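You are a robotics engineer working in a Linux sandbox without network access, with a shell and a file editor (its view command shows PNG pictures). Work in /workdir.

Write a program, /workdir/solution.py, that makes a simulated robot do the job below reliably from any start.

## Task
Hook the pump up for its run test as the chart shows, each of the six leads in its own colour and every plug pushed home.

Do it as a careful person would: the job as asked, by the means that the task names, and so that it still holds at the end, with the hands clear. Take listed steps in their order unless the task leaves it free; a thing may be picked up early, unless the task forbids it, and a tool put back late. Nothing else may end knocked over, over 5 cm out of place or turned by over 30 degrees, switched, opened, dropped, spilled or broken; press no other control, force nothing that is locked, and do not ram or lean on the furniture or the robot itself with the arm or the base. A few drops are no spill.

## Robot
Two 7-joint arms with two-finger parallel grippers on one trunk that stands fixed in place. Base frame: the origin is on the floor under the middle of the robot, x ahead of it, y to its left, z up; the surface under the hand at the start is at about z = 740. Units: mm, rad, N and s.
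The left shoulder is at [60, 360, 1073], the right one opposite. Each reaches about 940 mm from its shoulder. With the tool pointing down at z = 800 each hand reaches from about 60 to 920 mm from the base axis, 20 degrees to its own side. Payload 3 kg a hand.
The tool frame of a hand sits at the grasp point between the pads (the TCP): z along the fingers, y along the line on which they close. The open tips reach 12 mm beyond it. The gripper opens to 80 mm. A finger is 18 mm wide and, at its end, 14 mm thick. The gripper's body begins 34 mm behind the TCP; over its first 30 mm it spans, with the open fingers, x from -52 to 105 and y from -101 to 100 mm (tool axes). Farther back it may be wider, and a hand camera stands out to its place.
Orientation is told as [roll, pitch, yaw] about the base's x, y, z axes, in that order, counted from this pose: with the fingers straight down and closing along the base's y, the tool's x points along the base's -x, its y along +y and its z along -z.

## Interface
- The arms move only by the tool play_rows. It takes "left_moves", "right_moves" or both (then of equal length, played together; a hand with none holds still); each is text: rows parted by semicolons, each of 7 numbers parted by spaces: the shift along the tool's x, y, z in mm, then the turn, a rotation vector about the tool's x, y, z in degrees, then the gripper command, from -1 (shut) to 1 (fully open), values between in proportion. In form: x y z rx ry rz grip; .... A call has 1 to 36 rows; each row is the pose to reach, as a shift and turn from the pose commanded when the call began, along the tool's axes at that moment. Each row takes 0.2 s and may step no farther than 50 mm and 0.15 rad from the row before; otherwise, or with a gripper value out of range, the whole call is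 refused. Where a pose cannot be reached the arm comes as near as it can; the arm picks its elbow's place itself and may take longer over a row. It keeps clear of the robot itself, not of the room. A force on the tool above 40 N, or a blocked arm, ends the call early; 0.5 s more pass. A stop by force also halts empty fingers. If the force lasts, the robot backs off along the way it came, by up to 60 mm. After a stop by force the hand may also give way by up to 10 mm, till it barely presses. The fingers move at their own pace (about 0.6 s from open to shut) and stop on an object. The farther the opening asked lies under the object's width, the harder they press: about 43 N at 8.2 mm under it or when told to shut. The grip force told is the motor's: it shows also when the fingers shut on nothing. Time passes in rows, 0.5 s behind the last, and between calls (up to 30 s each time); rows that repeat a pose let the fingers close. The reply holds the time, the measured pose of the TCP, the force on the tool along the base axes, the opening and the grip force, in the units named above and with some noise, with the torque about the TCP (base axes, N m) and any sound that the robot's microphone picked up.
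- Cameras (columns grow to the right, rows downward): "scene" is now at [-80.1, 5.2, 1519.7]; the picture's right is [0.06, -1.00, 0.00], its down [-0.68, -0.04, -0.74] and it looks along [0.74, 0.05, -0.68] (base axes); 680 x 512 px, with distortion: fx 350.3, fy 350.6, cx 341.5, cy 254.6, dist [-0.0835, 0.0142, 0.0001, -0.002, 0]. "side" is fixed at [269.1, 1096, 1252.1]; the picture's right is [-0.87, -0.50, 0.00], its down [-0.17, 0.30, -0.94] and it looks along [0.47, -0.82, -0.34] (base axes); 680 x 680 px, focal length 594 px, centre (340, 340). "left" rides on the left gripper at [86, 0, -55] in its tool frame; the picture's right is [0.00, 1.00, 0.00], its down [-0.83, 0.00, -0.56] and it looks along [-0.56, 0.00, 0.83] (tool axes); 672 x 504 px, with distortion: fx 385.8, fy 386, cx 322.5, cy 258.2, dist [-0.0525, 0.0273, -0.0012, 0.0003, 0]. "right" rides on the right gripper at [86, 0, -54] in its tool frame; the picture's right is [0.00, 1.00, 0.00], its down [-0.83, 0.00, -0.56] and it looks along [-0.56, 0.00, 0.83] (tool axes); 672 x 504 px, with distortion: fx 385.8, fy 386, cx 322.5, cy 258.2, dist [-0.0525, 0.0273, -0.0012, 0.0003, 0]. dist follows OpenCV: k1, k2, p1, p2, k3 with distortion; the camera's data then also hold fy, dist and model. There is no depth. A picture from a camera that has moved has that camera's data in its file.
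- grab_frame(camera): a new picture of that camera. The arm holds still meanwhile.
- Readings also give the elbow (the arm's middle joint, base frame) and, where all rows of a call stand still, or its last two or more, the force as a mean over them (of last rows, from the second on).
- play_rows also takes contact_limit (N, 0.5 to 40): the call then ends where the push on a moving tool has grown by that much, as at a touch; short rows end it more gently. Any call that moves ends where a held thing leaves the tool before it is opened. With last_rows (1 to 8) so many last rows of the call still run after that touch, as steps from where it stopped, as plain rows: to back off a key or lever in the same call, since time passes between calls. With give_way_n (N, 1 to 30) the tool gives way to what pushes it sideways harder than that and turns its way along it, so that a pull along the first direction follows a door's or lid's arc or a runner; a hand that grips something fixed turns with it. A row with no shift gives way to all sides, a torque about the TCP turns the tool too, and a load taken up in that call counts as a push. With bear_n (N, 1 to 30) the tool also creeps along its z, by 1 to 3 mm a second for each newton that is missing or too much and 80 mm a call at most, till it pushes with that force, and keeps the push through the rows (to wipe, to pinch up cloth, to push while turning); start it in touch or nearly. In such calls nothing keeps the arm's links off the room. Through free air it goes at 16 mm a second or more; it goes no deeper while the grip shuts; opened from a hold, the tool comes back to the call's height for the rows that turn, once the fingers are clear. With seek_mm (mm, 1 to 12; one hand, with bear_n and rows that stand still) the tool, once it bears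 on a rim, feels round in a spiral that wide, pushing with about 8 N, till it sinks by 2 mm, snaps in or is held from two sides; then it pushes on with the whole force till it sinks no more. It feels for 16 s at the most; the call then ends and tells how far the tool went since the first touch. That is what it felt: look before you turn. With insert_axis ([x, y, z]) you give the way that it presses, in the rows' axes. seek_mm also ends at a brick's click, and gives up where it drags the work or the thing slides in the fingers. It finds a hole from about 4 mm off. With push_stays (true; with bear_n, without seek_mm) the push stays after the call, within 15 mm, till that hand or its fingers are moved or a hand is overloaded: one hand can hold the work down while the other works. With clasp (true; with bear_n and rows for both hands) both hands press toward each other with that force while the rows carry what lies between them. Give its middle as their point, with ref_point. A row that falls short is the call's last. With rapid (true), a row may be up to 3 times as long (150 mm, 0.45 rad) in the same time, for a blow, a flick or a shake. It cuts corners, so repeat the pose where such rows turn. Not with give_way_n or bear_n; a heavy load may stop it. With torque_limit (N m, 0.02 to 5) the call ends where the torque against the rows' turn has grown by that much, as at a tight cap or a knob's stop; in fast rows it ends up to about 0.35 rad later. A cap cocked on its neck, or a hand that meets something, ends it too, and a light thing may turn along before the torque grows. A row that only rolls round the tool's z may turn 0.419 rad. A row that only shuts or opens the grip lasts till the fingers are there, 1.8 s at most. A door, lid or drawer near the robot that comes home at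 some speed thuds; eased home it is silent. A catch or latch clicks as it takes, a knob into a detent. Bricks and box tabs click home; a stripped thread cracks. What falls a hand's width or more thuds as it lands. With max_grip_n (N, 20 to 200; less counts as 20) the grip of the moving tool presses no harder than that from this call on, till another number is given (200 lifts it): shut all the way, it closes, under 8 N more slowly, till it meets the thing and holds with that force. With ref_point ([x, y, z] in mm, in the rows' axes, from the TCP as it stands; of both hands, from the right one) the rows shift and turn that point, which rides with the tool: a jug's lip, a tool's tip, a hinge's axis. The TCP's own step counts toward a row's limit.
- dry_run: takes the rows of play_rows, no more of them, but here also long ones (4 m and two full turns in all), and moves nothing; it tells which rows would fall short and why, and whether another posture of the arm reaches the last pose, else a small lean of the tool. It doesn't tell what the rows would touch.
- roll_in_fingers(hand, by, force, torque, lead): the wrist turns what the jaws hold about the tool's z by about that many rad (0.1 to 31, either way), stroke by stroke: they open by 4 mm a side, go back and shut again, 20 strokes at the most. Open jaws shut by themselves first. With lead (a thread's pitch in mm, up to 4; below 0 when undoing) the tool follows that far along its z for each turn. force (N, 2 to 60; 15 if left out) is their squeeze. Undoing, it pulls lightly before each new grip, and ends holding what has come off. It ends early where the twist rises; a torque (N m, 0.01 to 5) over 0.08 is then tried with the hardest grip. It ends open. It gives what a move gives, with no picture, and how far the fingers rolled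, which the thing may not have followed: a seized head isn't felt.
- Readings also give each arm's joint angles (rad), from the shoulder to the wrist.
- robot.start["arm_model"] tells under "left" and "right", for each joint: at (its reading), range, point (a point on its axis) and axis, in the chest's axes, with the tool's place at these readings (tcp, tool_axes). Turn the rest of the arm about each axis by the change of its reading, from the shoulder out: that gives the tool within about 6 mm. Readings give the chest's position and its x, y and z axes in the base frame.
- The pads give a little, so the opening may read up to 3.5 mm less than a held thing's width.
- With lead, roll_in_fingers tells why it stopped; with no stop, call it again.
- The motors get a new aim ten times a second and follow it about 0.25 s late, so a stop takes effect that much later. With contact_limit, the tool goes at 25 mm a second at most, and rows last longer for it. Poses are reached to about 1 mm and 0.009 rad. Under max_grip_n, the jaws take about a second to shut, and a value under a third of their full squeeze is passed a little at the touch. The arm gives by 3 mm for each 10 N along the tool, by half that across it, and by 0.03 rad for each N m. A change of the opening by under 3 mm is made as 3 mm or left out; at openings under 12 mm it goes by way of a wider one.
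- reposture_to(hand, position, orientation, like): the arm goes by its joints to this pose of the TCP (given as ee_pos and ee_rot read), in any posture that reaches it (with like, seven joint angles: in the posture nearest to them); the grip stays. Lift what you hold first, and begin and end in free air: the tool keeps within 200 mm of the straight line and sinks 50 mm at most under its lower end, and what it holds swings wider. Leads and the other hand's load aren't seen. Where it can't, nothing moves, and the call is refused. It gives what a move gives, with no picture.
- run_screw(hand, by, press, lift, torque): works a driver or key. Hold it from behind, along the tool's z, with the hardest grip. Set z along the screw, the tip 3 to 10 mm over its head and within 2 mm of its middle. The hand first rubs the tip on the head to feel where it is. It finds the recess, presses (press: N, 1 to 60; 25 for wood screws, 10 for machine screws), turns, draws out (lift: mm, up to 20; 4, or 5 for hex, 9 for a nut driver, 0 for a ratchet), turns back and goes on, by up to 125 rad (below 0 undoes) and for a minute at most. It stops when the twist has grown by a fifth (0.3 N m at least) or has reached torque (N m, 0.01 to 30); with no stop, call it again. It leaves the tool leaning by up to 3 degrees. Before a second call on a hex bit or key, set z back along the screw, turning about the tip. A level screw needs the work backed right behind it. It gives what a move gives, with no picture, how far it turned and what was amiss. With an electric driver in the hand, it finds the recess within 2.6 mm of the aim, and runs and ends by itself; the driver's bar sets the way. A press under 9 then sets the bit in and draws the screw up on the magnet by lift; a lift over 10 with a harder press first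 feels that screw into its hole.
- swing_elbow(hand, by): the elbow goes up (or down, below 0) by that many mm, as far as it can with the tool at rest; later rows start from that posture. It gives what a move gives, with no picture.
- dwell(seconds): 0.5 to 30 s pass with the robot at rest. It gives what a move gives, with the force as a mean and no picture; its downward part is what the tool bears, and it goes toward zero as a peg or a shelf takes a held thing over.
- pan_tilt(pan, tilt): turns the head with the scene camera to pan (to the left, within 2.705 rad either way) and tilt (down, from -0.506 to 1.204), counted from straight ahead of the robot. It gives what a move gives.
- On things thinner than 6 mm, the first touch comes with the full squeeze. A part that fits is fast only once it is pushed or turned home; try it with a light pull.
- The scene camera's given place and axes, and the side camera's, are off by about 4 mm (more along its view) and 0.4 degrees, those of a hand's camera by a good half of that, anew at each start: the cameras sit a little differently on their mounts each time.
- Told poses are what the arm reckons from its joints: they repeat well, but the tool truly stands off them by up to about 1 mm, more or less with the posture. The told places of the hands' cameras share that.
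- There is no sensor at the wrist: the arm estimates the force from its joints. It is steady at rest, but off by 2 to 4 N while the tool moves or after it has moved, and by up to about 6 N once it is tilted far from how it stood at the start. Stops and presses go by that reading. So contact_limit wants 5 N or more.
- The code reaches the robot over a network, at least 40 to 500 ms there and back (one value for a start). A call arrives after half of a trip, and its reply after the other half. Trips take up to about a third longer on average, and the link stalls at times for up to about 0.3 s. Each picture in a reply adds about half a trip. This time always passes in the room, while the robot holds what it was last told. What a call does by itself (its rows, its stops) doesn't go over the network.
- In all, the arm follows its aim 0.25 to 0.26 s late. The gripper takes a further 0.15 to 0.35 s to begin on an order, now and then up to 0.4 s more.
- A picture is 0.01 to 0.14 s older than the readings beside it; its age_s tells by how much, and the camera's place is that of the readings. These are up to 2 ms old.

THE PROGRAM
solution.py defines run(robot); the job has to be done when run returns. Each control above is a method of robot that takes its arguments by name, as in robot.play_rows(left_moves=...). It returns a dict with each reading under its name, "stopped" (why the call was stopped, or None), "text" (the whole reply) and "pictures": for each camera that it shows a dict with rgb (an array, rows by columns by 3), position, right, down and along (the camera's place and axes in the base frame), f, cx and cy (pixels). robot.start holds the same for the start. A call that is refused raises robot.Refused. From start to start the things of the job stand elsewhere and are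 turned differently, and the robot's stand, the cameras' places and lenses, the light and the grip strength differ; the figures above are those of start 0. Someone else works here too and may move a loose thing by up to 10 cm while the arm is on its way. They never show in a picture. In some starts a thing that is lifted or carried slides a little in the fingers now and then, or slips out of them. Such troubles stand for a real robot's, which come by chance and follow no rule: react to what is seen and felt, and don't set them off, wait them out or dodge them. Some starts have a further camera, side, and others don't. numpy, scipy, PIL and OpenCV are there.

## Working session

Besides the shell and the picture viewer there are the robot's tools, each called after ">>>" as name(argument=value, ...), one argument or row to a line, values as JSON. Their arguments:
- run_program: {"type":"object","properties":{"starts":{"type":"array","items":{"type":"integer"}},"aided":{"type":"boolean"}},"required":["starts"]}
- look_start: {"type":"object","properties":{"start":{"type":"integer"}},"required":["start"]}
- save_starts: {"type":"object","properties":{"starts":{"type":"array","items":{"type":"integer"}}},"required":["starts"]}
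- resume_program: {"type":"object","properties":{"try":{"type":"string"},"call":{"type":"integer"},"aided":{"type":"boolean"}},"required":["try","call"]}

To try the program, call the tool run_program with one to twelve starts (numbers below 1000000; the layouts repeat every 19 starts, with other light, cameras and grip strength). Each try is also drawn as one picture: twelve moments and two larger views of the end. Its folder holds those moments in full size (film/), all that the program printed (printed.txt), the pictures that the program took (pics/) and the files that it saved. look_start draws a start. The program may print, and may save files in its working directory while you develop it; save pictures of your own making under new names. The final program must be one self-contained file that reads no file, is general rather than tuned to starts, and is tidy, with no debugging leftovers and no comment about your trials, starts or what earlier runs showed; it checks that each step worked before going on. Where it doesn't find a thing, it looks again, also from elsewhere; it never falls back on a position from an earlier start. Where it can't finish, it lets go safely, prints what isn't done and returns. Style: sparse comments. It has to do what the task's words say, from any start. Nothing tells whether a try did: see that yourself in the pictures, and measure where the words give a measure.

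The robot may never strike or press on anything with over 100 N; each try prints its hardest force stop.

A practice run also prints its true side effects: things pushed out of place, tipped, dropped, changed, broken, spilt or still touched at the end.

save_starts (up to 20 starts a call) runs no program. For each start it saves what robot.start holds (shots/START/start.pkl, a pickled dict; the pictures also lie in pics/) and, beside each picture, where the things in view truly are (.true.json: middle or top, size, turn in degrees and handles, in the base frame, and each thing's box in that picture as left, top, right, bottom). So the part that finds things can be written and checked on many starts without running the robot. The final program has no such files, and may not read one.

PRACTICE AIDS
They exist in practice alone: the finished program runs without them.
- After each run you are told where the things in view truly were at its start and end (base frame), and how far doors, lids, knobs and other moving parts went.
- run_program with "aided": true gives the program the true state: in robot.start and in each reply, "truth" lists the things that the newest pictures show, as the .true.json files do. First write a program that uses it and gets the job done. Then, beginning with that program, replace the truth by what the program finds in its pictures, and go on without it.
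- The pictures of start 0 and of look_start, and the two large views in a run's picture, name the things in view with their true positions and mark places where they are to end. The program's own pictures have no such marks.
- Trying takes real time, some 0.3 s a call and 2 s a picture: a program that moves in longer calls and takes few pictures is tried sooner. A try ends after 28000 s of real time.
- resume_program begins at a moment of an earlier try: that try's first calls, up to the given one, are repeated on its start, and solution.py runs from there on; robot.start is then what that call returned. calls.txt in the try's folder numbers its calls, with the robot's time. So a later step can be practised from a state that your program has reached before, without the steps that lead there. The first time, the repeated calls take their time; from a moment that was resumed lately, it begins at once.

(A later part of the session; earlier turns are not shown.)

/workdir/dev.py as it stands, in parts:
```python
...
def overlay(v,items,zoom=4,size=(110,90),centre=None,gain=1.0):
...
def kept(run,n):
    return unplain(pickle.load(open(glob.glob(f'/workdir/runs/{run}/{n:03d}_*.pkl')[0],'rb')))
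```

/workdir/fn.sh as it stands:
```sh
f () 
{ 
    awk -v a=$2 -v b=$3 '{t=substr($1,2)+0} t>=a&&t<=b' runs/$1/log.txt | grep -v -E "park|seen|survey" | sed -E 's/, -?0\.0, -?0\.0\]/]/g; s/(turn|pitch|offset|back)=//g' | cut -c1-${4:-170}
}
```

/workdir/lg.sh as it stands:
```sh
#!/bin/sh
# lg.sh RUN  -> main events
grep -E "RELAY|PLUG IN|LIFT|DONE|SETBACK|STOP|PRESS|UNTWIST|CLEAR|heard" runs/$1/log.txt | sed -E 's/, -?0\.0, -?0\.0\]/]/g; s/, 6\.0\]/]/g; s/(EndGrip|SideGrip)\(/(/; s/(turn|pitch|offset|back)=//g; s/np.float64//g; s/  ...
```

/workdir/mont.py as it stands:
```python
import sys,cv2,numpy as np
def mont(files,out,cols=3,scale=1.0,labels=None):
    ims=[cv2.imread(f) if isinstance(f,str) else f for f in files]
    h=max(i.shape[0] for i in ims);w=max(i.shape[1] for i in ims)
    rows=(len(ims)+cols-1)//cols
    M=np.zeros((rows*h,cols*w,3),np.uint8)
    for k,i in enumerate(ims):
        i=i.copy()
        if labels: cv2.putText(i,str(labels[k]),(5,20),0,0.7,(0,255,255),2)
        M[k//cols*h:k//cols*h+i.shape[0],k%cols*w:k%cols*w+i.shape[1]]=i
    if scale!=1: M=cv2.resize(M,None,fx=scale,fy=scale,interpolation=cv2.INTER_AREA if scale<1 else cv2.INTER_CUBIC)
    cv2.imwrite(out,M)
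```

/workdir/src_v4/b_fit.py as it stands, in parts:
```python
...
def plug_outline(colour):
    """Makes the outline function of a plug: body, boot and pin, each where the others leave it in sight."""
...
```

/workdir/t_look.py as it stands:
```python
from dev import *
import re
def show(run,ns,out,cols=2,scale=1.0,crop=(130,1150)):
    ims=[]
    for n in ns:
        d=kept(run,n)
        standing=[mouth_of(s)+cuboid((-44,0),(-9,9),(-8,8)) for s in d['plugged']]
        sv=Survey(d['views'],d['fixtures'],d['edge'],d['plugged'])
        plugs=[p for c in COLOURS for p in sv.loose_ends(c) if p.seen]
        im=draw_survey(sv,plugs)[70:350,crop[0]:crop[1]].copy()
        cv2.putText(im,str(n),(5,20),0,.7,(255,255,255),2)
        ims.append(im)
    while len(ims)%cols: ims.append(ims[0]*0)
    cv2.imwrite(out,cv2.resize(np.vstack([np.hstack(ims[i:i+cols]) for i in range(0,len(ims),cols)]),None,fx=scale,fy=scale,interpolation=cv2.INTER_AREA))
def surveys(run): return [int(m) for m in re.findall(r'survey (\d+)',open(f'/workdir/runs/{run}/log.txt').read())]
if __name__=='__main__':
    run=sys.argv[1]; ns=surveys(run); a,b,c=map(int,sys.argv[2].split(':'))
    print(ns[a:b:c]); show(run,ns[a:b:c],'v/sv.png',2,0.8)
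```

View /workdir/v/a.png

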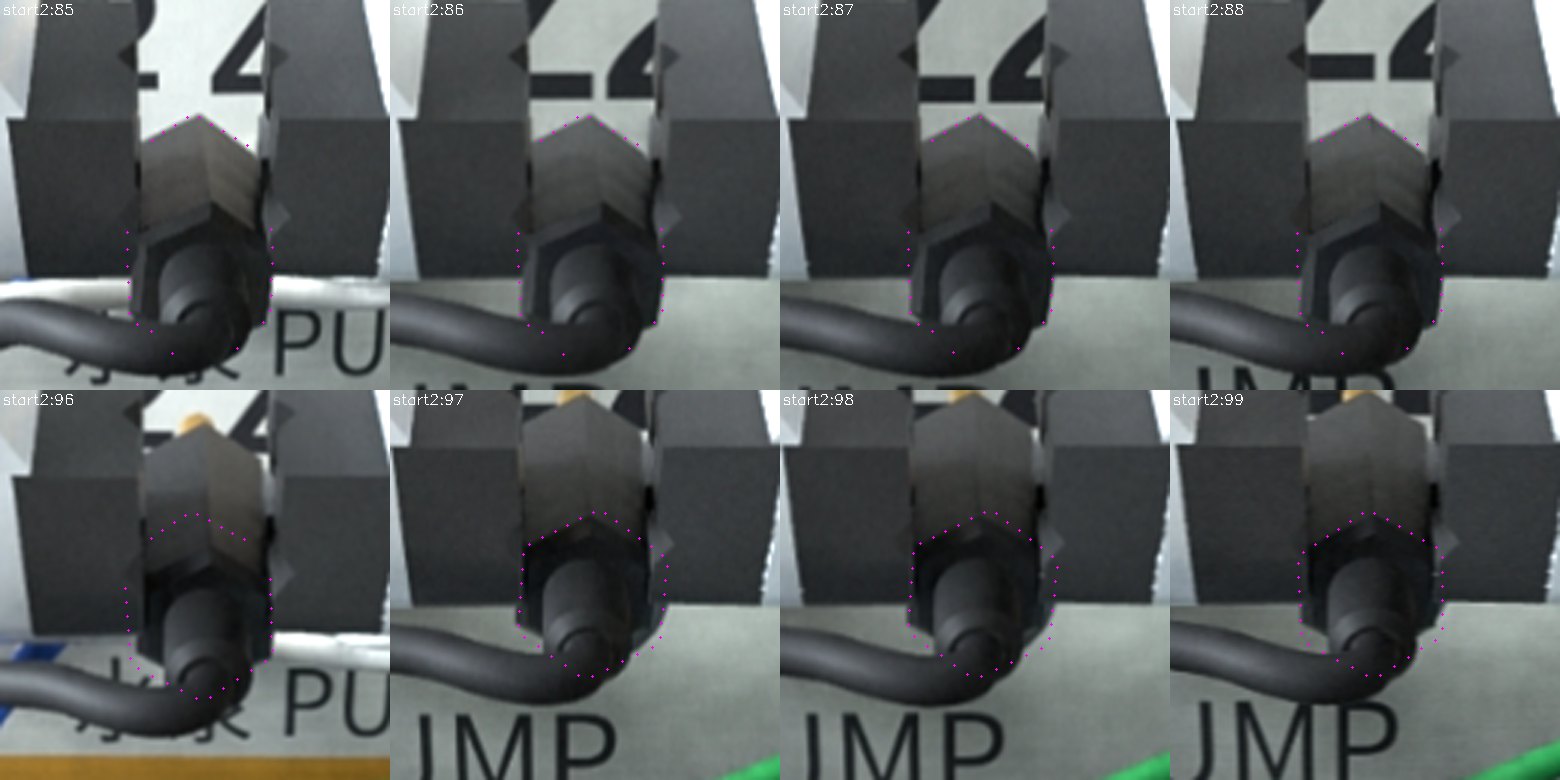

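```bash
cd /workdir
cp -r src src_v5; ./lg.sh 021_start1 130 | grep -v DONE
```

```text
[7s c15] RELAY  white left [-93.9, 305.8][92.4] to [-132.0, 288.0][84.0] SkewGrip(-31, 31, 3)
[35s c35] RELAY  red left [-71.3, 163.5][111.4] to [-150.0, 144.0][84.0] (-90, 30, 4)
[59s c58] RELAY  red right [-60.8, -378.7][-95.0] to [-138.0, -408.0][-84.0] (180, 0, 0)
[86s c76] RELAY  white right [-68.7, -251.0][-85.0] to [-216.0, -264.0][-84.0] (90, 30, 4)
[109s c94] RELAY  blue right [-61.1, -120.5][-102.0] to [-126.0, -48.0][-84.0] (90, 30, 4)
[136s c113] RELAY  black left [-34.5, 242.0][77.1] to [-216.0, 312.0][84.0] (-90, 30, 4)
[164s c132] RELAY  blue left [2.5, 423.3][85.6] to [-186.0, 456.0][84.0] (-90, 30, 4)
[191s c148] PLUG IN black pump Z2 right [-116.7, -221.5][-84.4] (0, 29, 8) crowded
[225s c170] PLUG IN red pump U1 right [-139.4, -411.2][-82.6] (0, 29, 8) 
[261s c192] PLUG IN white capacitor C2 left [-132.0, 272.4][87.0] (0, 29, 8) 
[271s c196] SETBACK the plug isn't where it was seen
[284s c201] PLUG IN red tester L left [-149.3, 140.2][90.4] (0, 33, 11) crowded
[321s c222] SETBACK the plug sat badly in the fingers
[334s c230] PLUG IN red tester L left [-143.6, 148.4][70.1] (0, 33, 11) crowded
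[361s c245] SETBACK the plug sat badly in the fingers
[374s c253] PLUG IN white pump Z1 right [-216.1, -265.4][-85.3] (0, 29, 8) 
[412s c277] PLUG IN yellow capacitor C1 right [-182.3, -333.8][-87.2] (0, 29, 8) 
[449s c301] PLUG IN blue tester N left [-182.2, 444.8][101.9] (0, 30, 8) 
[494s c337] LIFT red right pinch [-225.4, 53.4, 14.3][-14.4, -20.0, 180.0] 269 of 285 + 222.00 to [-150.0, 192.0][84.0] via [-243.
[538s c349]    heard: thud
[542s c354] RELAY  red right [-66.5, -154.7][-85.3] to [-210.0, -132.0][-84.0] (90, 30, 4)
[558s c361] SETBACK the fingers didn't close on the plug
[576s c372] RELAY  red right [-72.2, -161.3][-87.7] to [-210.0, -132.0][-84.0] (90, 30, 4)
[588s c378] SETBACK the fingers didn't close on the plug
[604s c389] RELAY  red right [-72.9, -163.3][-90.0] to [-210.0, -132.0][-84.0] (90, 30, 4)
[619s c395] SETBACK the fingers didn't close on the plug
[636s c406] RELAY  red right [-64.7, -168.7][-84.1] to [-210.0, -132.0][-84.0] (90, 30, 4)
[649s c412] SETBACK the fingers didn't close on the plug
[663s c420] RELAY  red right [-73.6, -160.0][-90.2] to [-210.0, -132.0][-84.0] (90, 30, 4)
[678s c427] SETBACK the fingers didn't close on the plug
[695s c437] RELAY  red right [-77.4, -172.3][-93.7] to [-210.0, -132.0][-84.0] (90, 30, 4)
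[710s c444] SETBACK the fingers didn't close on the plug
[723s c453] RELAY  yellow left [-207.5, 211.8][93.1] to [-192.0, 408.0][84.0] (-84, 30, 4)
[749s c471] RELAY  red right [-90.7, -147.8][-94.9] to [-210.0, -132.0][-84.0] (90, 30, 4)
[763s c478] SETBACK the fingers didn't close on the plug
[781s c492] RELAY  red right [-78.9, -150.7][-78.9] to [-210.0, -132.0][-84.0] (90, 30, 4)
[796s c499] SETBACK the fingers didn't close on the plug
[811s c511] RELAY  red right [-77.8, -150.5][-77.0] to [-210.0, -132.0][-84.0] (90, 30, 4)
[826s c518] SETBACK the fingers didn't close on the plug
[840s c530] RELAY  red right [-76.4, -147.6][-72.7] to [-210.0, -132.0][-84.0] (90, 30, 4)
[855s c537] SETBACK the fingers didn't close on the plug
[869s c550] RELAY  red right [-67.7, -144.1][-59.6] to [-210.0, -132.0][-84.0] CordGrip(0, 22, 33)
[879s c554] SETBACK the plug isn't where it was seen
[891s c565] RELAY  red right [-67.8, -144.0][-59.8] to [-210.0, -132.0][-84.0] (90, 30, 4)
[921s c583] PLUG IN blue pump U2 right [-128.8, -120.0][-84.0] (0, 29, 8) crowded
[962s c608] PLUG IN white capacitor C2 left [-135.8, 248.2][80.4] (0, 29, 8) 
[1000s c631] PLUG IN black tester COM left [-226.2, 211.0][55.7] (0, 33, 11) 
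[1033s c653] PLUG IN yellow tester AUX left [-191.7, 399.3][88.8] (0, 33, 11) 
[1068s c675] PLUG IN green tester PE left [-170.8, 323.8][90.1] (0, 33, 11) 
[1106s c698] PLUG IN green pump PE right [-170.1, -229.1][-87.5] (0, 29, 8) 
[1140s c719] PLUG IN red tester L left [-223.3, -95.4][-113.1] (0, 33, 11) 
[1175s c734] SETBACK the plug sat badly in the fingers
[1185s c739] PLUG IN red tester L left [-220.0, -90.6][-101.4] (0, 33, 11) 
[1219s c754] SETBACK the plug sat badly in the fingers
[1230s c763] LIFT red right pinch [-185.8, -42.0, 14.3][-43.8, -20.0, 180.0] 166 of 222 + 0 to [-192.0, 324.0][84.0] via [-179.5, 
[1246s c771] SETBACK the fingers didn't close on the cord
[1262s c777] PLUG IN red tester L left [-219.1, -88.7][-93.4] (0, 30, 8) 
```

```bash
cd /workdir && for s in 5 12 14; do echo == $s; ./lg.sh 021_start$s 125 | grep -v DONE; done
```

```text
== 5
[10s c15] RELAY  black left [-101.5, 296.8][97.7] to [-167.0, 288.0][84.0] SkewGrip(-25, 31, 3)
[43s c34] RELAY  white right [-74.0, -259.6][-91.5] to [-137.0, -252.0][-84.0] (90, 30, 4)
[70s c52] RELAY  white left [-35.8, 279.4][83.1] to [-125.0, 300.0][84.0] (-90, 30, 4)
[98s c70] RELAY  black right [-44.9, -240.3][-85.0] to [-149.0, -336.0][-84.0] (90, 30, 4)
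[127s c94] RELAY  blue left [-25.1, 431.9][90.2] to [-143.0, 408.0][84.0] (180, 0, 0)
[162s c114] RELAY  red right [-17.5, -352.5][-89.4] to [-119.0, -420.0][-84.0] (0, 0, 0)
[194s c132] RELAY  red left [-33.9, 117.4][74.6] to [-167.0, 96.0][84.0] (-90, 30, 4)
[227s c153] RELAY  blue right [-53.9, -108.0][-43.7] to [-215.0, -108.0][-84.0] SkewGrip(25, 31, 3)
[262s c171] PLUG IN red pump U1 right [-120.3, -424.1][-92.5] (0, 29, 8) 
[306s c193] PLUG IN white pump Z1 right [-136.6, -249.6][-92.2] (0, 29, 8) 
[348s c217] RELAY  black right [-13.0, -290.1][-100.6] to [-131.0, -348.0][-84.0] (96, 34, -3)
[377s c233] PLUG IN black pump Z2 right [-132.2, -352.0][-99.6] (0, 29, 8) 
[414s c254] PLUG IN red tester L left [-160.3, 101.8][79.8] (0, 33, 11) crowded
[456s c277] PLUG IN yellow capacitor C1 right [-197.3, -355.6][-88.8] (0, 29, 8) 
[506s c301] PLUG IN white capacitor C2 left [-125.8, 285.1][86.7] (0, 29, 8) crowded
[552s c326] PLUG IN black tester COM left [-164.8, 192.3][100.2] (0, 33, 11) 
[598s c352] PLUG IN green tester PE left [-208.7, 300.4][95.4] (0, 30, 8) 
[645s c378] PLUG IN green pump PE right [-174.6, -249.2][-79.6] (0, 29, 8) 
[683s c406] RELAY  blue right [-158.8, 43.4][-152.6] to [-167.0, -324.0][-84.0] (0, 0, 13)
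[700s c410] SETBACK the plug isn't where it was seen
[716s c419] RELAY  blue right [-159.1, 43.3][-152.3] to [-167.0, -324.0][-84.0] (90, 30, 4)
[752s c436] PLUG IN yellow tester AUX left [-223.6, 196.8][79.6] (0, 33, 11) 
[792s c457] PLUG IN blue tester N left [-225.0, 16.2][101.9] (0, 33, 11) 
[843s c485] PLUG IN blue pump U2 right [-142.4, -259.3][-75.3] (0, 29, 8) 
== 12
[9s c12] RELAY  red left [-93.2, 198.8][95.1] to [-178.0, 180.0][84.0] (-90, 30, 4)
[35s c31] RELAY  blue left [-59.7, 312.0][96.2] to [-148.0, 276.0][84.0] (-90, 30, 4)
[62s c51] RELAY  red right [-43.7, -339.3][-83.1] to [-208.0, -372.0][-84.0] (90, 30, 4)
[89s c69] RELAY  white right [-51.3, -107.9][-91.5] to [-118.0, -84.0][-84.0] (90, 30, 4)
[118s c88] RELAY  blue right [-22.1, -228.3][-87.0] to [-166.0, -228.0][-84.0] (90, 30, 4)
[146s c106] RELAY  green right [-21.6, -84.6][-57.7] to [-166.0, -72.0][-84.0] (78, 35.3, -5)
[176s c131] RELAY  white left [-31.1, 433.5][85.6] to [-172.0, 444.0][84.0] (0, 0, 0)
[208s c147] PLUG IN blue pump U2 right [-162.3, -228.1][-92.7] (0, 29, 8) crowded
[240s c164]    STOP stopped in row 1 (right hand): the force on the tool passed its limit at 40 N
[247s c170] PLUG IN red pump U1 right [-205.3, -370.8][-80.5] (0, 29, 8) 
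[286s c192] PLUG IN yellow capacitor C1 right [-198.0, -279.3][-88.9] (0, 29, 8) 
[328s c215] PLUG IN black pump Z2 right [-144.9, -375.9][-90.0] (0, 29, 8) 
[363s c236] PLUG IN black tester COM left [-136.9, 171.2][93.1] (0, 30, 8) 
[411s c268] RELAY  blue left [-97.1, 225.5][-171.1] to [-142.0, 204.0][84.0] (180, 22, 7)
[442s c290] RELAY  white right [-91.3, -83.4][-72.0] to [-208.0, -192.0][-84.0] (90, 30, 4)
[472s c307] PLUG IN blue tester N left [-146.2, 204.5][114.7] (0, 33, 11) 
[512s c329] PLUG IN yellow tester AUX left [-206.1, 275.1][89.5] (0, 33, 11) 
[549s c350] PLUG IN white capacitor C2 left [-150.6, 336.9][91.5] (0, 29, 8) 
[589s c372] PLUG IN red tester L left [-174.5, 186.5][87.7] (0, 33, 11) 
[628s c394] PLUG IN white pump Z1 right [-208.1, -205.1][-112.5] (0, 29, 8) 
[672s c418] PLUG IN green tester PE left [-108.7, 442.1][100.1] (0, 33, 11) 
[712s c440] PLUG IN green pump PE right [-164.7, -66.7][-84.3] (0, 29, 8) crowded
[728s c448] SETBACK the fingers didn't close on the plug
[743s c454] PLUG IN green pump PE right [-163.6, -76.4][-100.8] (0, 29, 8) crowded
== 14
[8s c12] RELAY  blue right [-56.2, -268.8][-92.1] to [-136.0, -264.0][-84.0] (90, 30, 4)
[31s c30] RELAY  white right [-27.2, -183.0][-80.9] to [-130.0, -180.0][-84.0] (90, 30, 4)
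[55s c52] RELAY  red right [-28.8, -380.1][-91.3] to [-118.0, -444.0][-84.0] (180, 0, 0)
[83s c70] RELAY  red left [-19.1, 89.4][76.2] to [-172.0, 96.0][84.0] (-90, 31, 0)
[110s c89] RELAY  blue left [-27.7, 261.3][88.3] to [-148.0, 288.0][84.0] (-90, 30, 4)
[135s c105] PLUG IN white capacitor C2 left [-117.2, 358.8][97.1] (0, 29, 8) 
[173s c127] PLUG IN white pump Z1 right [-127.7, -181.5][-83.3] (0, 29, 8) crowded
[211s c149] PLUG IN yellow capacitor C1 right [-196.1, -348.1][-89.6] (0, 29, 8) 
[252s c173] PLUG IN red pump U1 right [-120.9, -437.3][-95.2] (0, 29, 8) 
[292s c196] PLUG IN blue tester N left [-146.0, 288.2][82.3] (0, 30, 8) 
[344s c228] PLUG IN yellow tester AUX left [-195.9, 217.0][85.6] (0, 33, 11) crowded
[356s c235]    STOP stopped in row 1 (left hand): the force on the tool passed its limit at 43 N
[357s c235] SETBACK the fingers didn't close on the plug
[372s c243] PLUG IN green tester PE left [-213.0, 306.7][93.9] (0, 33, 11) 
[410s c267] PLUG IN green pump PE right [-175.8, -229.6][-120.4] (0, 29, 8) 
[449s c291] PLUG IN yellow tester AUX left [-194.8, 216.9][87.3] (0, 30, 8) 
[493s c328] RELAY  red left [-179.3, 94.6][127.4] to [-178.0, 324.0][84.0] (0, 0, 0)
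[529s c348] PLUG IN red tester L left [-174.7, 327.5][83.8] (0, 33, 11) 
[570s c379] RELAY  blue right [-141.9, -255.8][-91.7] to [-166.0, -300.0][-84.0] (0, 0, 0)
[601s c399] PLUG IN blue pump U2 right [-164.2, -305.8][-87.5] (0, 29, 8) 
[638s c427] LIFT black left pinch [-146.0, 136.3, 14.3][-53.1, -20.0, 180.0] 492 of 543 + 0.00 to [-214.0, 168.0][84.0] via [
[661s c434] SETBACK the cord didn't follow
[683s c442] PLUG IN black tester COM left [-199.3, 184.6][117.5] (0, 33, 11) crowded
[690s c445] SETBACK the plug isn't where it was seen
[703s c455] RELAY  black right [-98.7, -336.1][-80.7] to [-166.0, -348.0][-84.0] (90, 30, 4)
[727s c471] PLUG IN black pump Z2 right [-166.3, -353.4][-95.6] (0, 29, 8) 
[765s c493] PLUG IN black tester COM left [-194.4, 174.3][113.7] (0, 33, 11) crowded
[796s c508] SETBACK the plug sat badly in the fingers
[806s c519] RELAY  black left [-191.3, 183.5][110.4] to [-190.0, 228.0][84.0] (180, 22, -7)
[833s c535] PLUG IN black tester COM left [-186.5, 217.1][102.5] (0, 33, 11) 
```

```bash
cd /workdir && python3 t_look.py 021_start1 7:21:1 && . ./fn.sh; f 021_start1 284 362 170 | head -30
```

```text
[16, 20, 24, 26, 30, 33, 37, 41, 45, 47, 49, 51, 53, 55]
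[284s c201] PLUG IN red tester L left [-149.3, 140.2, 6.0][90.4] SideGrip(0, 33, 11) crowded
[292s c205] close 27 [-149.3, 142.3, 9.9][88.2, -5.9, -2.7] 0.57 [2.1, -0.0, 3.9]
[298s c209] took SideGrip(0, 33, 11) rest 7.81 z 7.71 gap 12.40 above
[303s c211] mouth [0.0, 2.0, 2.3] 1.00 F [-1.5, -0.4, -2.5]
[303s c211] held 28 [-91.1, 247.5, 52.5][-0.1, 8.0, 0.3] 0.93 gap 12.30 
[306s c214] held 29 [-38.3, 192.1, 44.4][0.0, 0.2, 0.6] 0.96 gap 12.30 
[321s c222] SETBACK the plug sat badly in the fingers
[334s c230] PLUG IN red tester L left [-143.6, 148.4, 6.0][70.1] SideGrip(0, 33, 11) crowded
[340s c233] close 31 [-143.6, 150.5, 11.3][69.1, -3.0, 30.1] 0.67 [1.9, 0.7, 5.3]
[345s c237] took SideGrip(0, 33, 11) rest 7.51 z 7.31 gap 11.10 above
[350s c239] mouth [0.0, 1.9, 2.6] 0.88 F [-0.5, -2.5, -1.1]
[350s c239] held 32 [-89.0, 246.0, 53.2][-1.0, -2.5, 29.8] 0.29 gap 11.10 
[361s c245] SETBACK the plug sat badly in the fingers
```

View /workdir/v/sv.png

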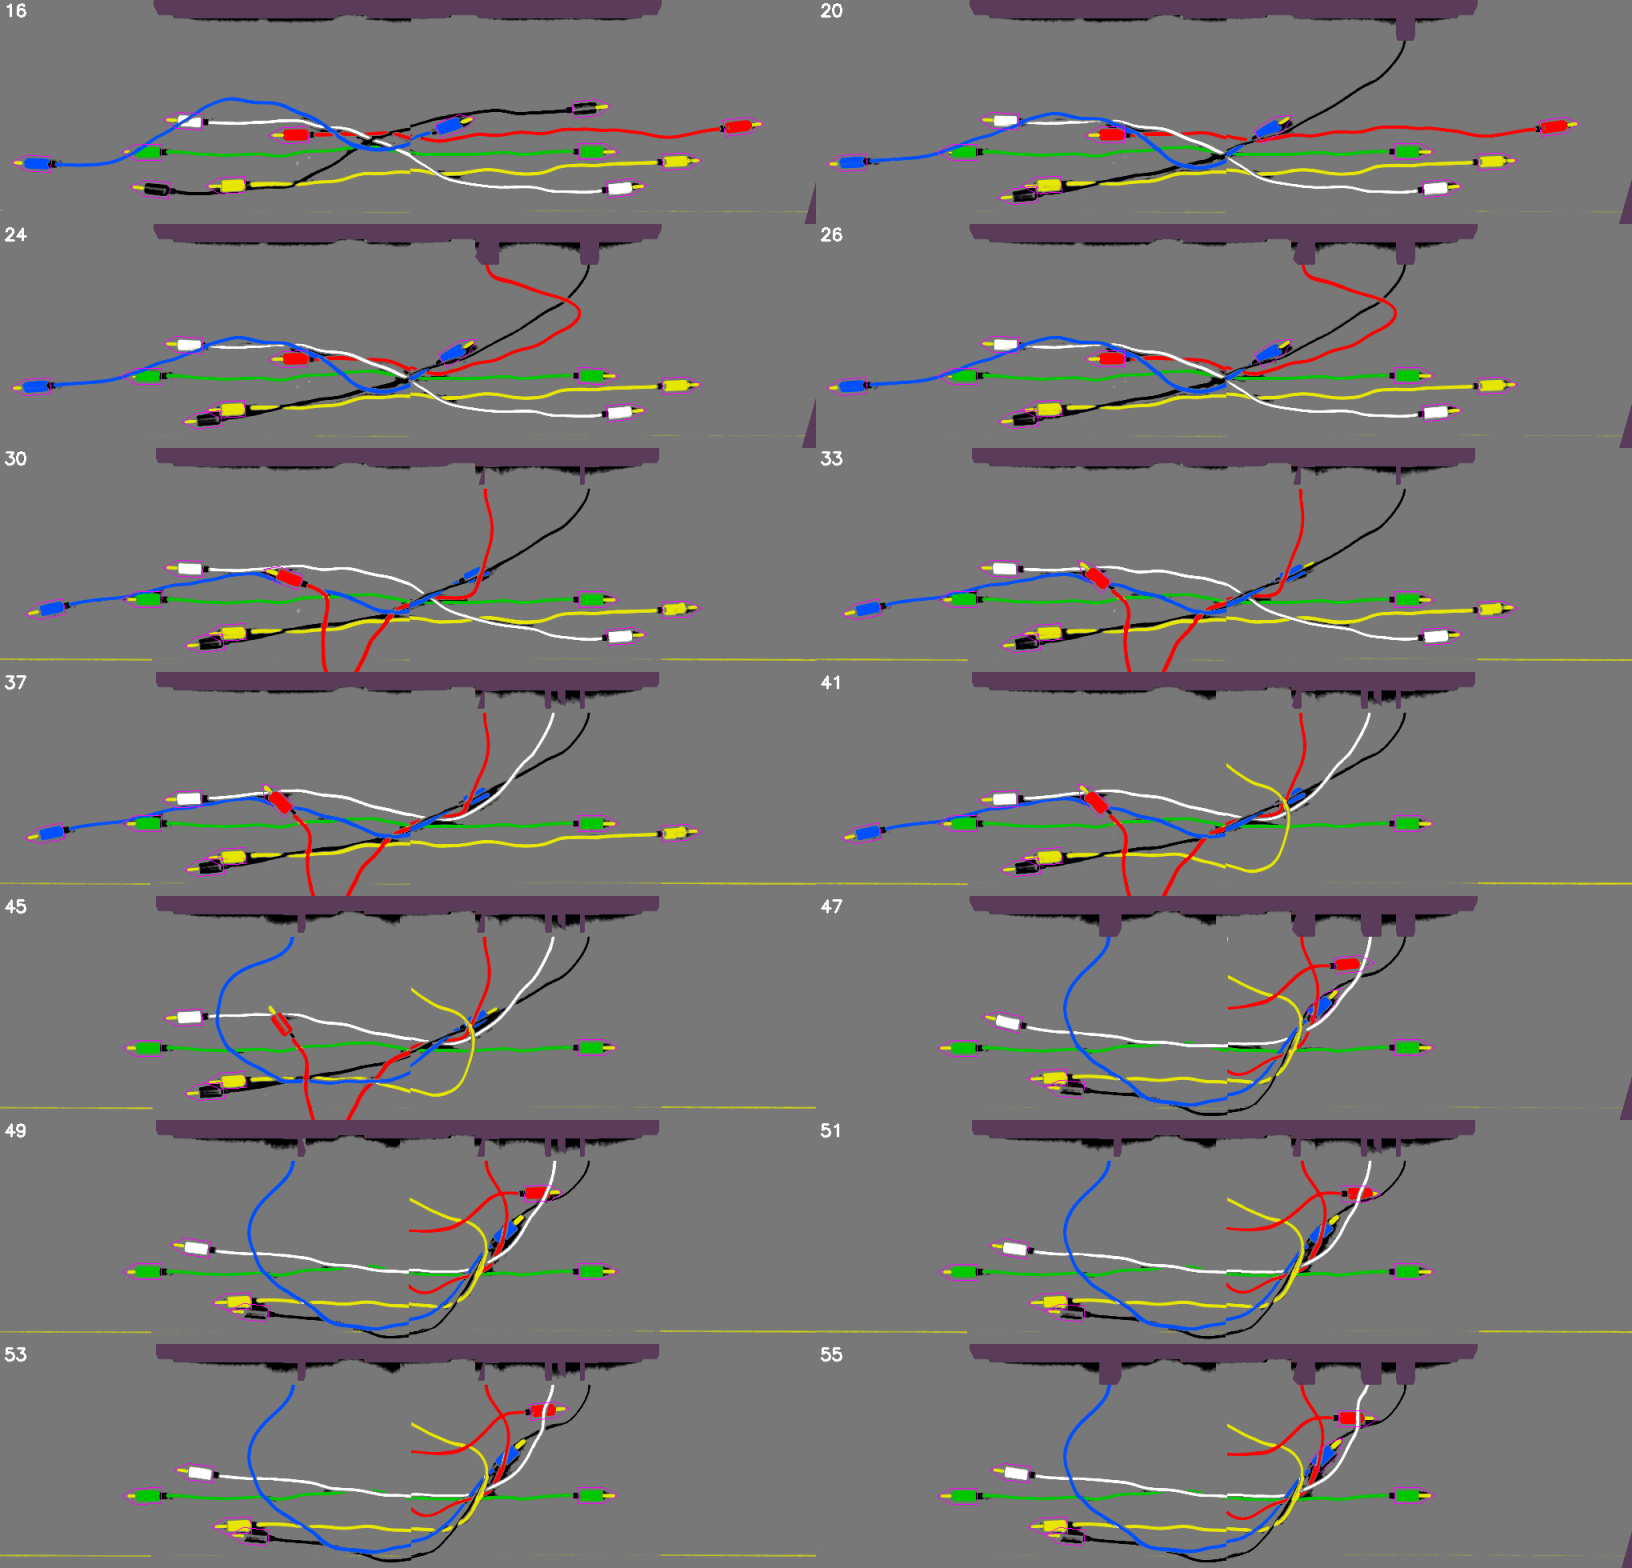

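```bash
cd /workdir && grep -h -B1 "isn't where it was seen" runs/021_start*/log.txt | grep -E "close|cord " | cut -c1-140; for s in 1 2 5 14; do echo -n "$s: "; grep -B1 "isn't where it was seen" runs/021_start$s/log.txt | grep -oE "close [0-9]+" | tr '\n' ' '; echo; done; cat t_full.py t_fake.py
```

```text
[271s c196] close 25 [-132.6, 274.6, 11.6][80.3, -30.9, -4.2] 0.26 [2.2, 0.7, 5.6]
[879s c554] close 70 [-66.0, -151.9, 12.3][-51.9, -23.6, -11.7] 0.40 [7.5, -2.5, 6.3]
[690s c445] close 61 [-198.2, 184.6, 5.4][117.6, 0.2, 3.4] 0.32 [-0.5, -1.0, -0.6]
[1504s c1099] close 120 [-162.9, -119.6, 5.4][-135.1, -4.8, -0.7] 0.31 [-3.7, -0.9, -0.6]
[1527s c1112] close 122 [-163.9, -125.6, 6.6][-135.3, -0.4, 3.7] 0.35 [1.2, 2.6, 0.6]
[700s c410] close 57 [-161.9, 45.7, 15.8][-170.4, -27.2, -35.2] 0.26 [1.7, -3.4, 9.8]
1: close 25 close 70 
2: close 120 close 122 
5: close 57 
14: close 61 
from dev import *
ims=[]
for a in sys.argv[1:]:
    run=a.split(':')[0]
    for n in a.split(':')[1].split(','):
        d=kept(run,int(n)); v=d['view'] if 'view' in d else d['views'][0]
        im=upright(bgr(v.rgb)); cv2.putText(im,f'{run[4:]}:{n}',(2,24),0,.8,(255,0,255),2); ims.append(cv2.resize(im,None,fx=.75,fy=.75,interpolation=cv2.INTER_AREA))
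while len(ims)%3: ims.append(ims[0]*0)
cv2.imwrite('v/a.png',np.vstack([np.hstack(ims[i:i+3]) for i in range(0,len(ims),3)]))
from dev import *
import dev, time, re
from t_ik import Kin
class Stop(Exception): pass
class Fake:
    class Refused(Exception): pass
    def __init__(s,shift):
        s.start=pickle.load(open('shots/0/start.pkl','rb')); s.r=dict(s.start); s.r['stopped']=None; s.r['text']=''
        s.kin={h:Kin(s.start['arm_model'][h],vec(0,0,1073)) for h in HANDS}; s.dry=0
    def pose(s,h):
        return Pose(vec(*s.r[h+'_ee_pos']),Rotation.from_euler('xyz',s.r[h+'_ee_rot']).as_matrix()@TOOL_DOWN)
    def rows(s,h,text):
        P=s.pose(h); out=[]
        for r in text.split(';'):
            v=np.array(r.split(),float); out.append(P.nudged(np.append(v[:3],np.radians(v[3:6]))))
        return out
    def play_rows(s,**kw):
        for h in HANDS:
            if h+'_moves' in kw:
                rows=s.rows(h,kw[h+'_moves']); assert len(rows)<=36
                last=s.pose(h)
                for r in rows:
                    c=last.change_to(r); assert np.linalg.norm(c[:3])<50.01 and np.linalg.norm(c[3:])<.1501,c; last=r
                s.r[h+'_ee_pos']=last.p.tolist(); s.r[h+'_ee_rot']=Rotation.from_matrix(last.R@TOOL_DOWN).as_euler('xyz').tolist()
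        return dict(s.r)
    def dry_run(s,**kw):
        s.dry+=1
        assert len(kw['left_moves'].split(';'))==len(kw['right_moves'].split(';'))<=36
        for h in HANDS:
            if h+'_moves' in kw:
                q=None
                for r in s.rows(h,kw[h+'_moves']):
                    q,ok,_=s.kin[h].ik(r,q)
                    if not ok: return {h+' hand would fall short':1}
        return {}
    def grab_frame(s,**kw): raise Stop()
def fmt(x):
    if isinstance(x,Pose): return f'{x.p.round().tolist()}{ypr(x.R)[:2].tolist()}'
    if isinstance(x,np.ndarray): return str(x.round().tolist())
    if isinstance(x,(float,np.floating)): return f'{x:.2f}'
    return str(x)
def job_at(run,n):
    d=kept(run,n); shift=float(re.search(r'\] (?:rig|frame) \[[^,]*, ([-\d.]*)',open(f'runs/{run}/log.txt').read()).group(1))
    j=Job(Fake(shift)); j.arms.work_in(Pose(vec(785,shift,740),np.eye(3)))
    j.edge,j.fixtures,j.plugged=d['edge'],d['fixtures'],d['plugged']
    j.tries.update(d.get('tries',{}))
    j.posts={a:j.post(a,-190,235,-15) for a in j.arms}
    j.arms.move({a:[p] for a,p in j.posts.items()})
    j.survey_from(d['views']); return j
if __name__=='__main__':
    dev.note=lambda *a: print('   ',*map(fmt,a)) if 'park' not in a[0] else None
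    run,n=sys.argv[1],int(sys.argv[2]); t=time.time()
    j=job_at(run,n); print('survey',time.time()-t); t=time.time()
    ch=j.choices(); print('choices',time.time()-t)
    for r,a,p in ch[:int(sys.argv[3])]:
        t=time.time(); j.arms.robot.dry=0
        j.arms.move({a:[p] for a,p in j.posts.items()})
        print(f'{r:.1f}',a.__name__,p.colour,fmt(p.pose),p.socket); j.tries[a.__name__,p.socket]+=1
        try: res=a(p)
        except Stop: res='began'
        print('    ->',res,f'{time.time()-t:.1f}s dry',j.arms.robot.dry)
```

```bash
cd /workdir && cat > t_close.py <<'EOF'
from dev import *
ims=[]
for a in sys.argv[1:]:
    run=a.split(':')[0]
    for n in a.split(':')[1].split(','):
        d=kept(run,int(n)); v=d['view']; p=d['pose']
        im=overlay(v,[(p,plug_outline(d['colour']))],zoom=2,size=(200,200),gain=1.4 if d['colour']=='black' else 1)
        cv2.putText(im,f'{run[4:]}:{n}',(2,14),0,.5,(255,0,255),1); ims.append(im)
while len(ims)%4: ims.append(ims[0]*0)
cv2.imwrite('v/a.png',np.vstack([np.hstack(ims[i:i+4]) for i in range(0,len(ims),4)]))
EOF
. ./fn.sh; f 021_start10 115 190 140 | grep -E "close|took"; f 021_start14 344 358 150; f 021_start12 712 730 150; f 021_start2 86 93 150
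python3 t_close.py 021_start1:25,27,70 021_start2:120 021_start5:57 021_start14:61 021_start10:11,15
```

```text
[122s c96] close 11 [-12.3, 144.2, 8.5][84.3, 0.1, -1.4] 0.89 [1.1, 2.2, 2.5]
[129s c100] took EndGrip(-90, 35.3, -5) rest 4.33 z 5.83 gap 0.00 
[129s c100] SETBACK the fingers didn't close on the plug
[151s c112] close 13 [-11.5, 144.2, 8.2][83.8, -0.2, -0.5] 0.87 [1.0, 1.7, 2.2]
[159s c116] took EndGrip(-90, 35.3, -5) rest 4.59 z 4.99 gap 0.00 
[159s c116] SETBACK the fingers didn't close on the plug
[180s c128] close 15 [-11.9, 144.0, 8.2][84.7, 0.2, -3.4] 0.88 [0.7, 1.3, 2.2]
[187s c131] took EndGrip(-90, 34, -3) rest -0.13 z 0.57 gap 26.70 
[344s c226]    dry: left hand would fall short: row 6, 7, 8, 9, 10, 11 (row 6: joint 2, 7 at its end (1 is at the shoulder); short by 35.0 mm and 0.0 
[344s c227]    dry: right hand would fall short: row 16 (row 16: the arm is stretched; short by 80.0 mm and 0.0 rad; no clear posture reaches the last
[344s c228] PLUG IN yellow tester AUX left [-195.9, 217.0, 6.0][85.6] SideGrip(0, 33, 11) crowded
[351s c231] close 33 [-195.6, 214.8, 5.1][85.5, 0.2, 0.9] 0.96 [-2.2, -0.5, -0.9]
[356s c235]    STOP stopped in row 1 (left hand): the force on the tool passed its limit at 43 N (the readings are from after the stop); the commanded
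[357s c235] took SideGrip(0, 33, 11) rest 2.09 z 7.79 gap 0.00 above
[357s c235] SETBACK the fingers didn't close on the plug
[712s c440] PLUG IN green pump PE right [-164.7, -66.7, 6.0][-84.3] SideGrip(0, 29, 8) crowded
[720s c444] close 65 [-163.7, -66.7, 6.6][-85.4, 5.6, 11.2] 0.92 [0.1, 0.9, 0.6]
[728s c448] took SideGrip(0, 29, 8) rest 1.20 z 4.80 gap 0.00 above
[728s c448] SETBACK the fingers didn't close on the plug
[86s c73] RELAY  blue left [-17.4, 205.4, 6.0][62.4] to [-191.0, 192.0, 6.0][84.0] EndGrip(-84, 34, -3)
[92s c76] close 9 [-19.0, 204.7, 6.6][60.1, -1.0, -0.8] 0.94 [-1.3, 1.1, 0.6]
[92s c77]    STOP stopped in row 4 (left hand): the force on the tool passed its limit at 40 N (the readings are from after the stop); the commanded p
[93s c77] SETBACK stopped in row 4 (left hand): the force on the tool passed its limit at 40 N (the readings are from after the stop); the commanded p
```

View /workdir/v/a.png

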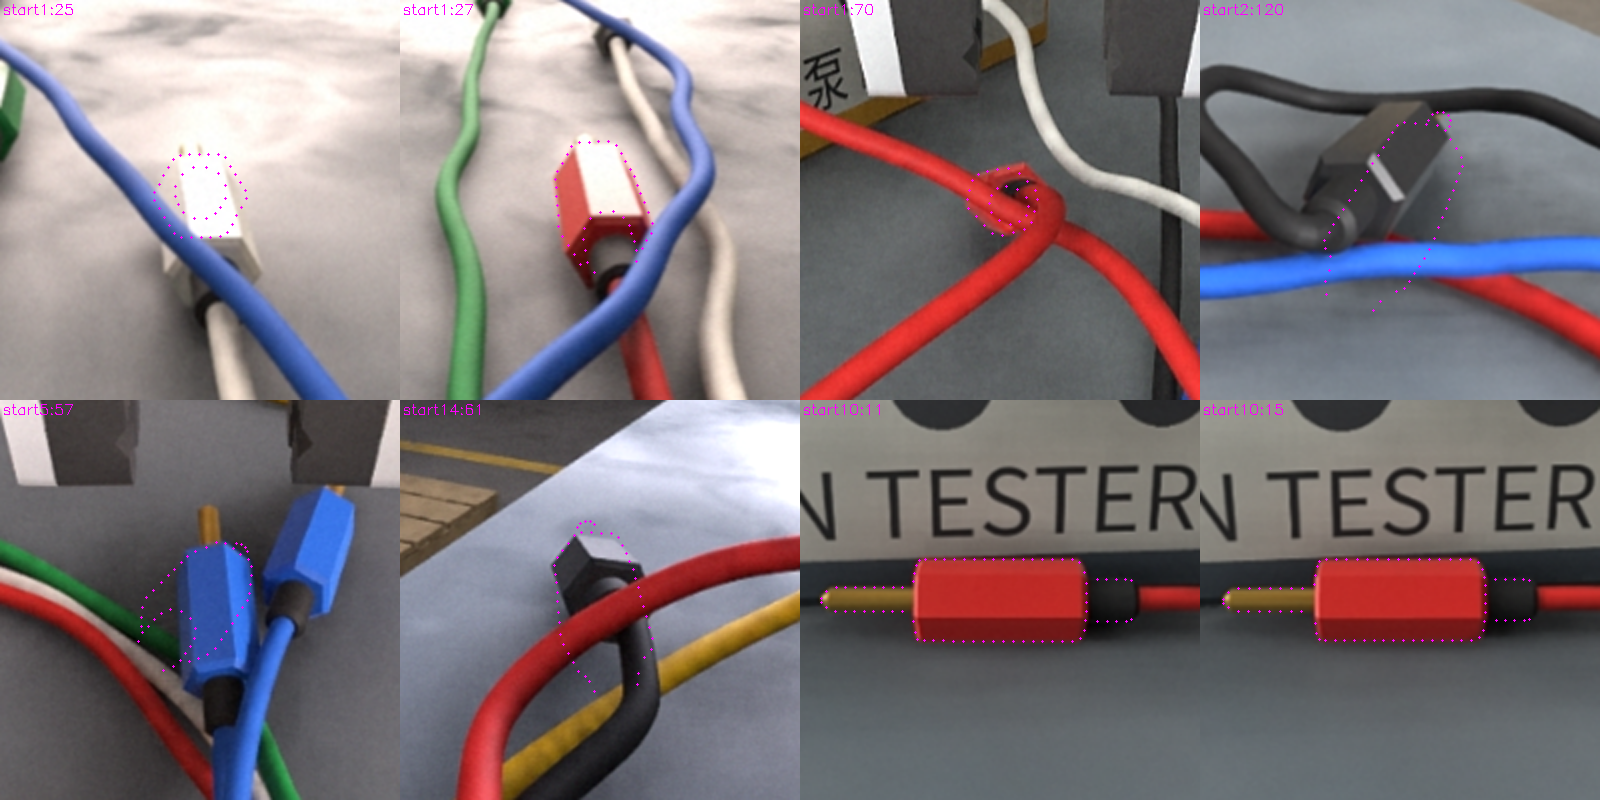

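```bash
cd /workdir && cat > t_crowd.py <<'EOF'
import re,sys,glob
rows=[]
for r in sys.argv[1:]:
  for f in sorted(glob.glob(f'runs/{r}_start*/log.txt')):
    L=open(f).read().split('\n')
    for i,l in enumerate(L):
        if 'PLUG IN' in l:
            seg=[]
            for m in L[i+1:]:
                if 'survey' in m: break
                seg.append(m)
            t=[m for m in seg if ' took ' in m]
            if not t: continue
            g=re.search(r'rest ([-\d.]+) z ([-\d.]+) gap ([\d.]+)',t[0]); rest,z,gap=map(float,g.groups())
            c=[m for m in seg if ' close ' in m][0]; cz=float(re.search(r'close \d+ \[[^,]*,[^,]*, ([-\d.]+)',c).group(1))
            h=[m for m in seg if ' held ' in m]
            tilt=re.search(r'\]\[[^,]*, ([-\d.]+)',h[0]).group(1) if h else ''
            out='ok' if any('DONE' in m for m in seg) else [m for m in seg if 'SETBACK' in m][0].split('SETBACK')[1][:40]
            rows.append((z,rest,gap,cz,tilt,'crowded' in l,l.split()[4],sum(' tip ' in m for m in seg),out,f.split('/')[1],l.split()[1]))
rows.sort()
print(len(rows),'low ok',sum(r[0]<1.5 and r[8]=='ok' for r in rows))
for r in rows:
    if r[0]>=1.5 or r[8]!='ok' or r[7]>1: print(*r)
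EOF
python3 t_crowd.py 018 021; sed -n '316,320p' runs/021_start2/calls.txt | cut -c1-300
```

```text
316 433.8 s play_rows
317 434.0 s grab_frame
318 435.1 s play_rows
319 436.0 s play_rows
320 440.2 s play_rowsTraceback (most recent call last):
  File "/workdir/t_crowd.py", line 17, in <module>
    tilt=re.search(r'\]\[[^,]*, ([-\d.]+)',h[0]).group(1) if h else ''
         ^^^^^^^^^^^^^^^^^^^^^^^^^^^^^^^^^^^^^^^^^^^^^
AttributeError: 'NoneType' object has no attribute 'group'
```

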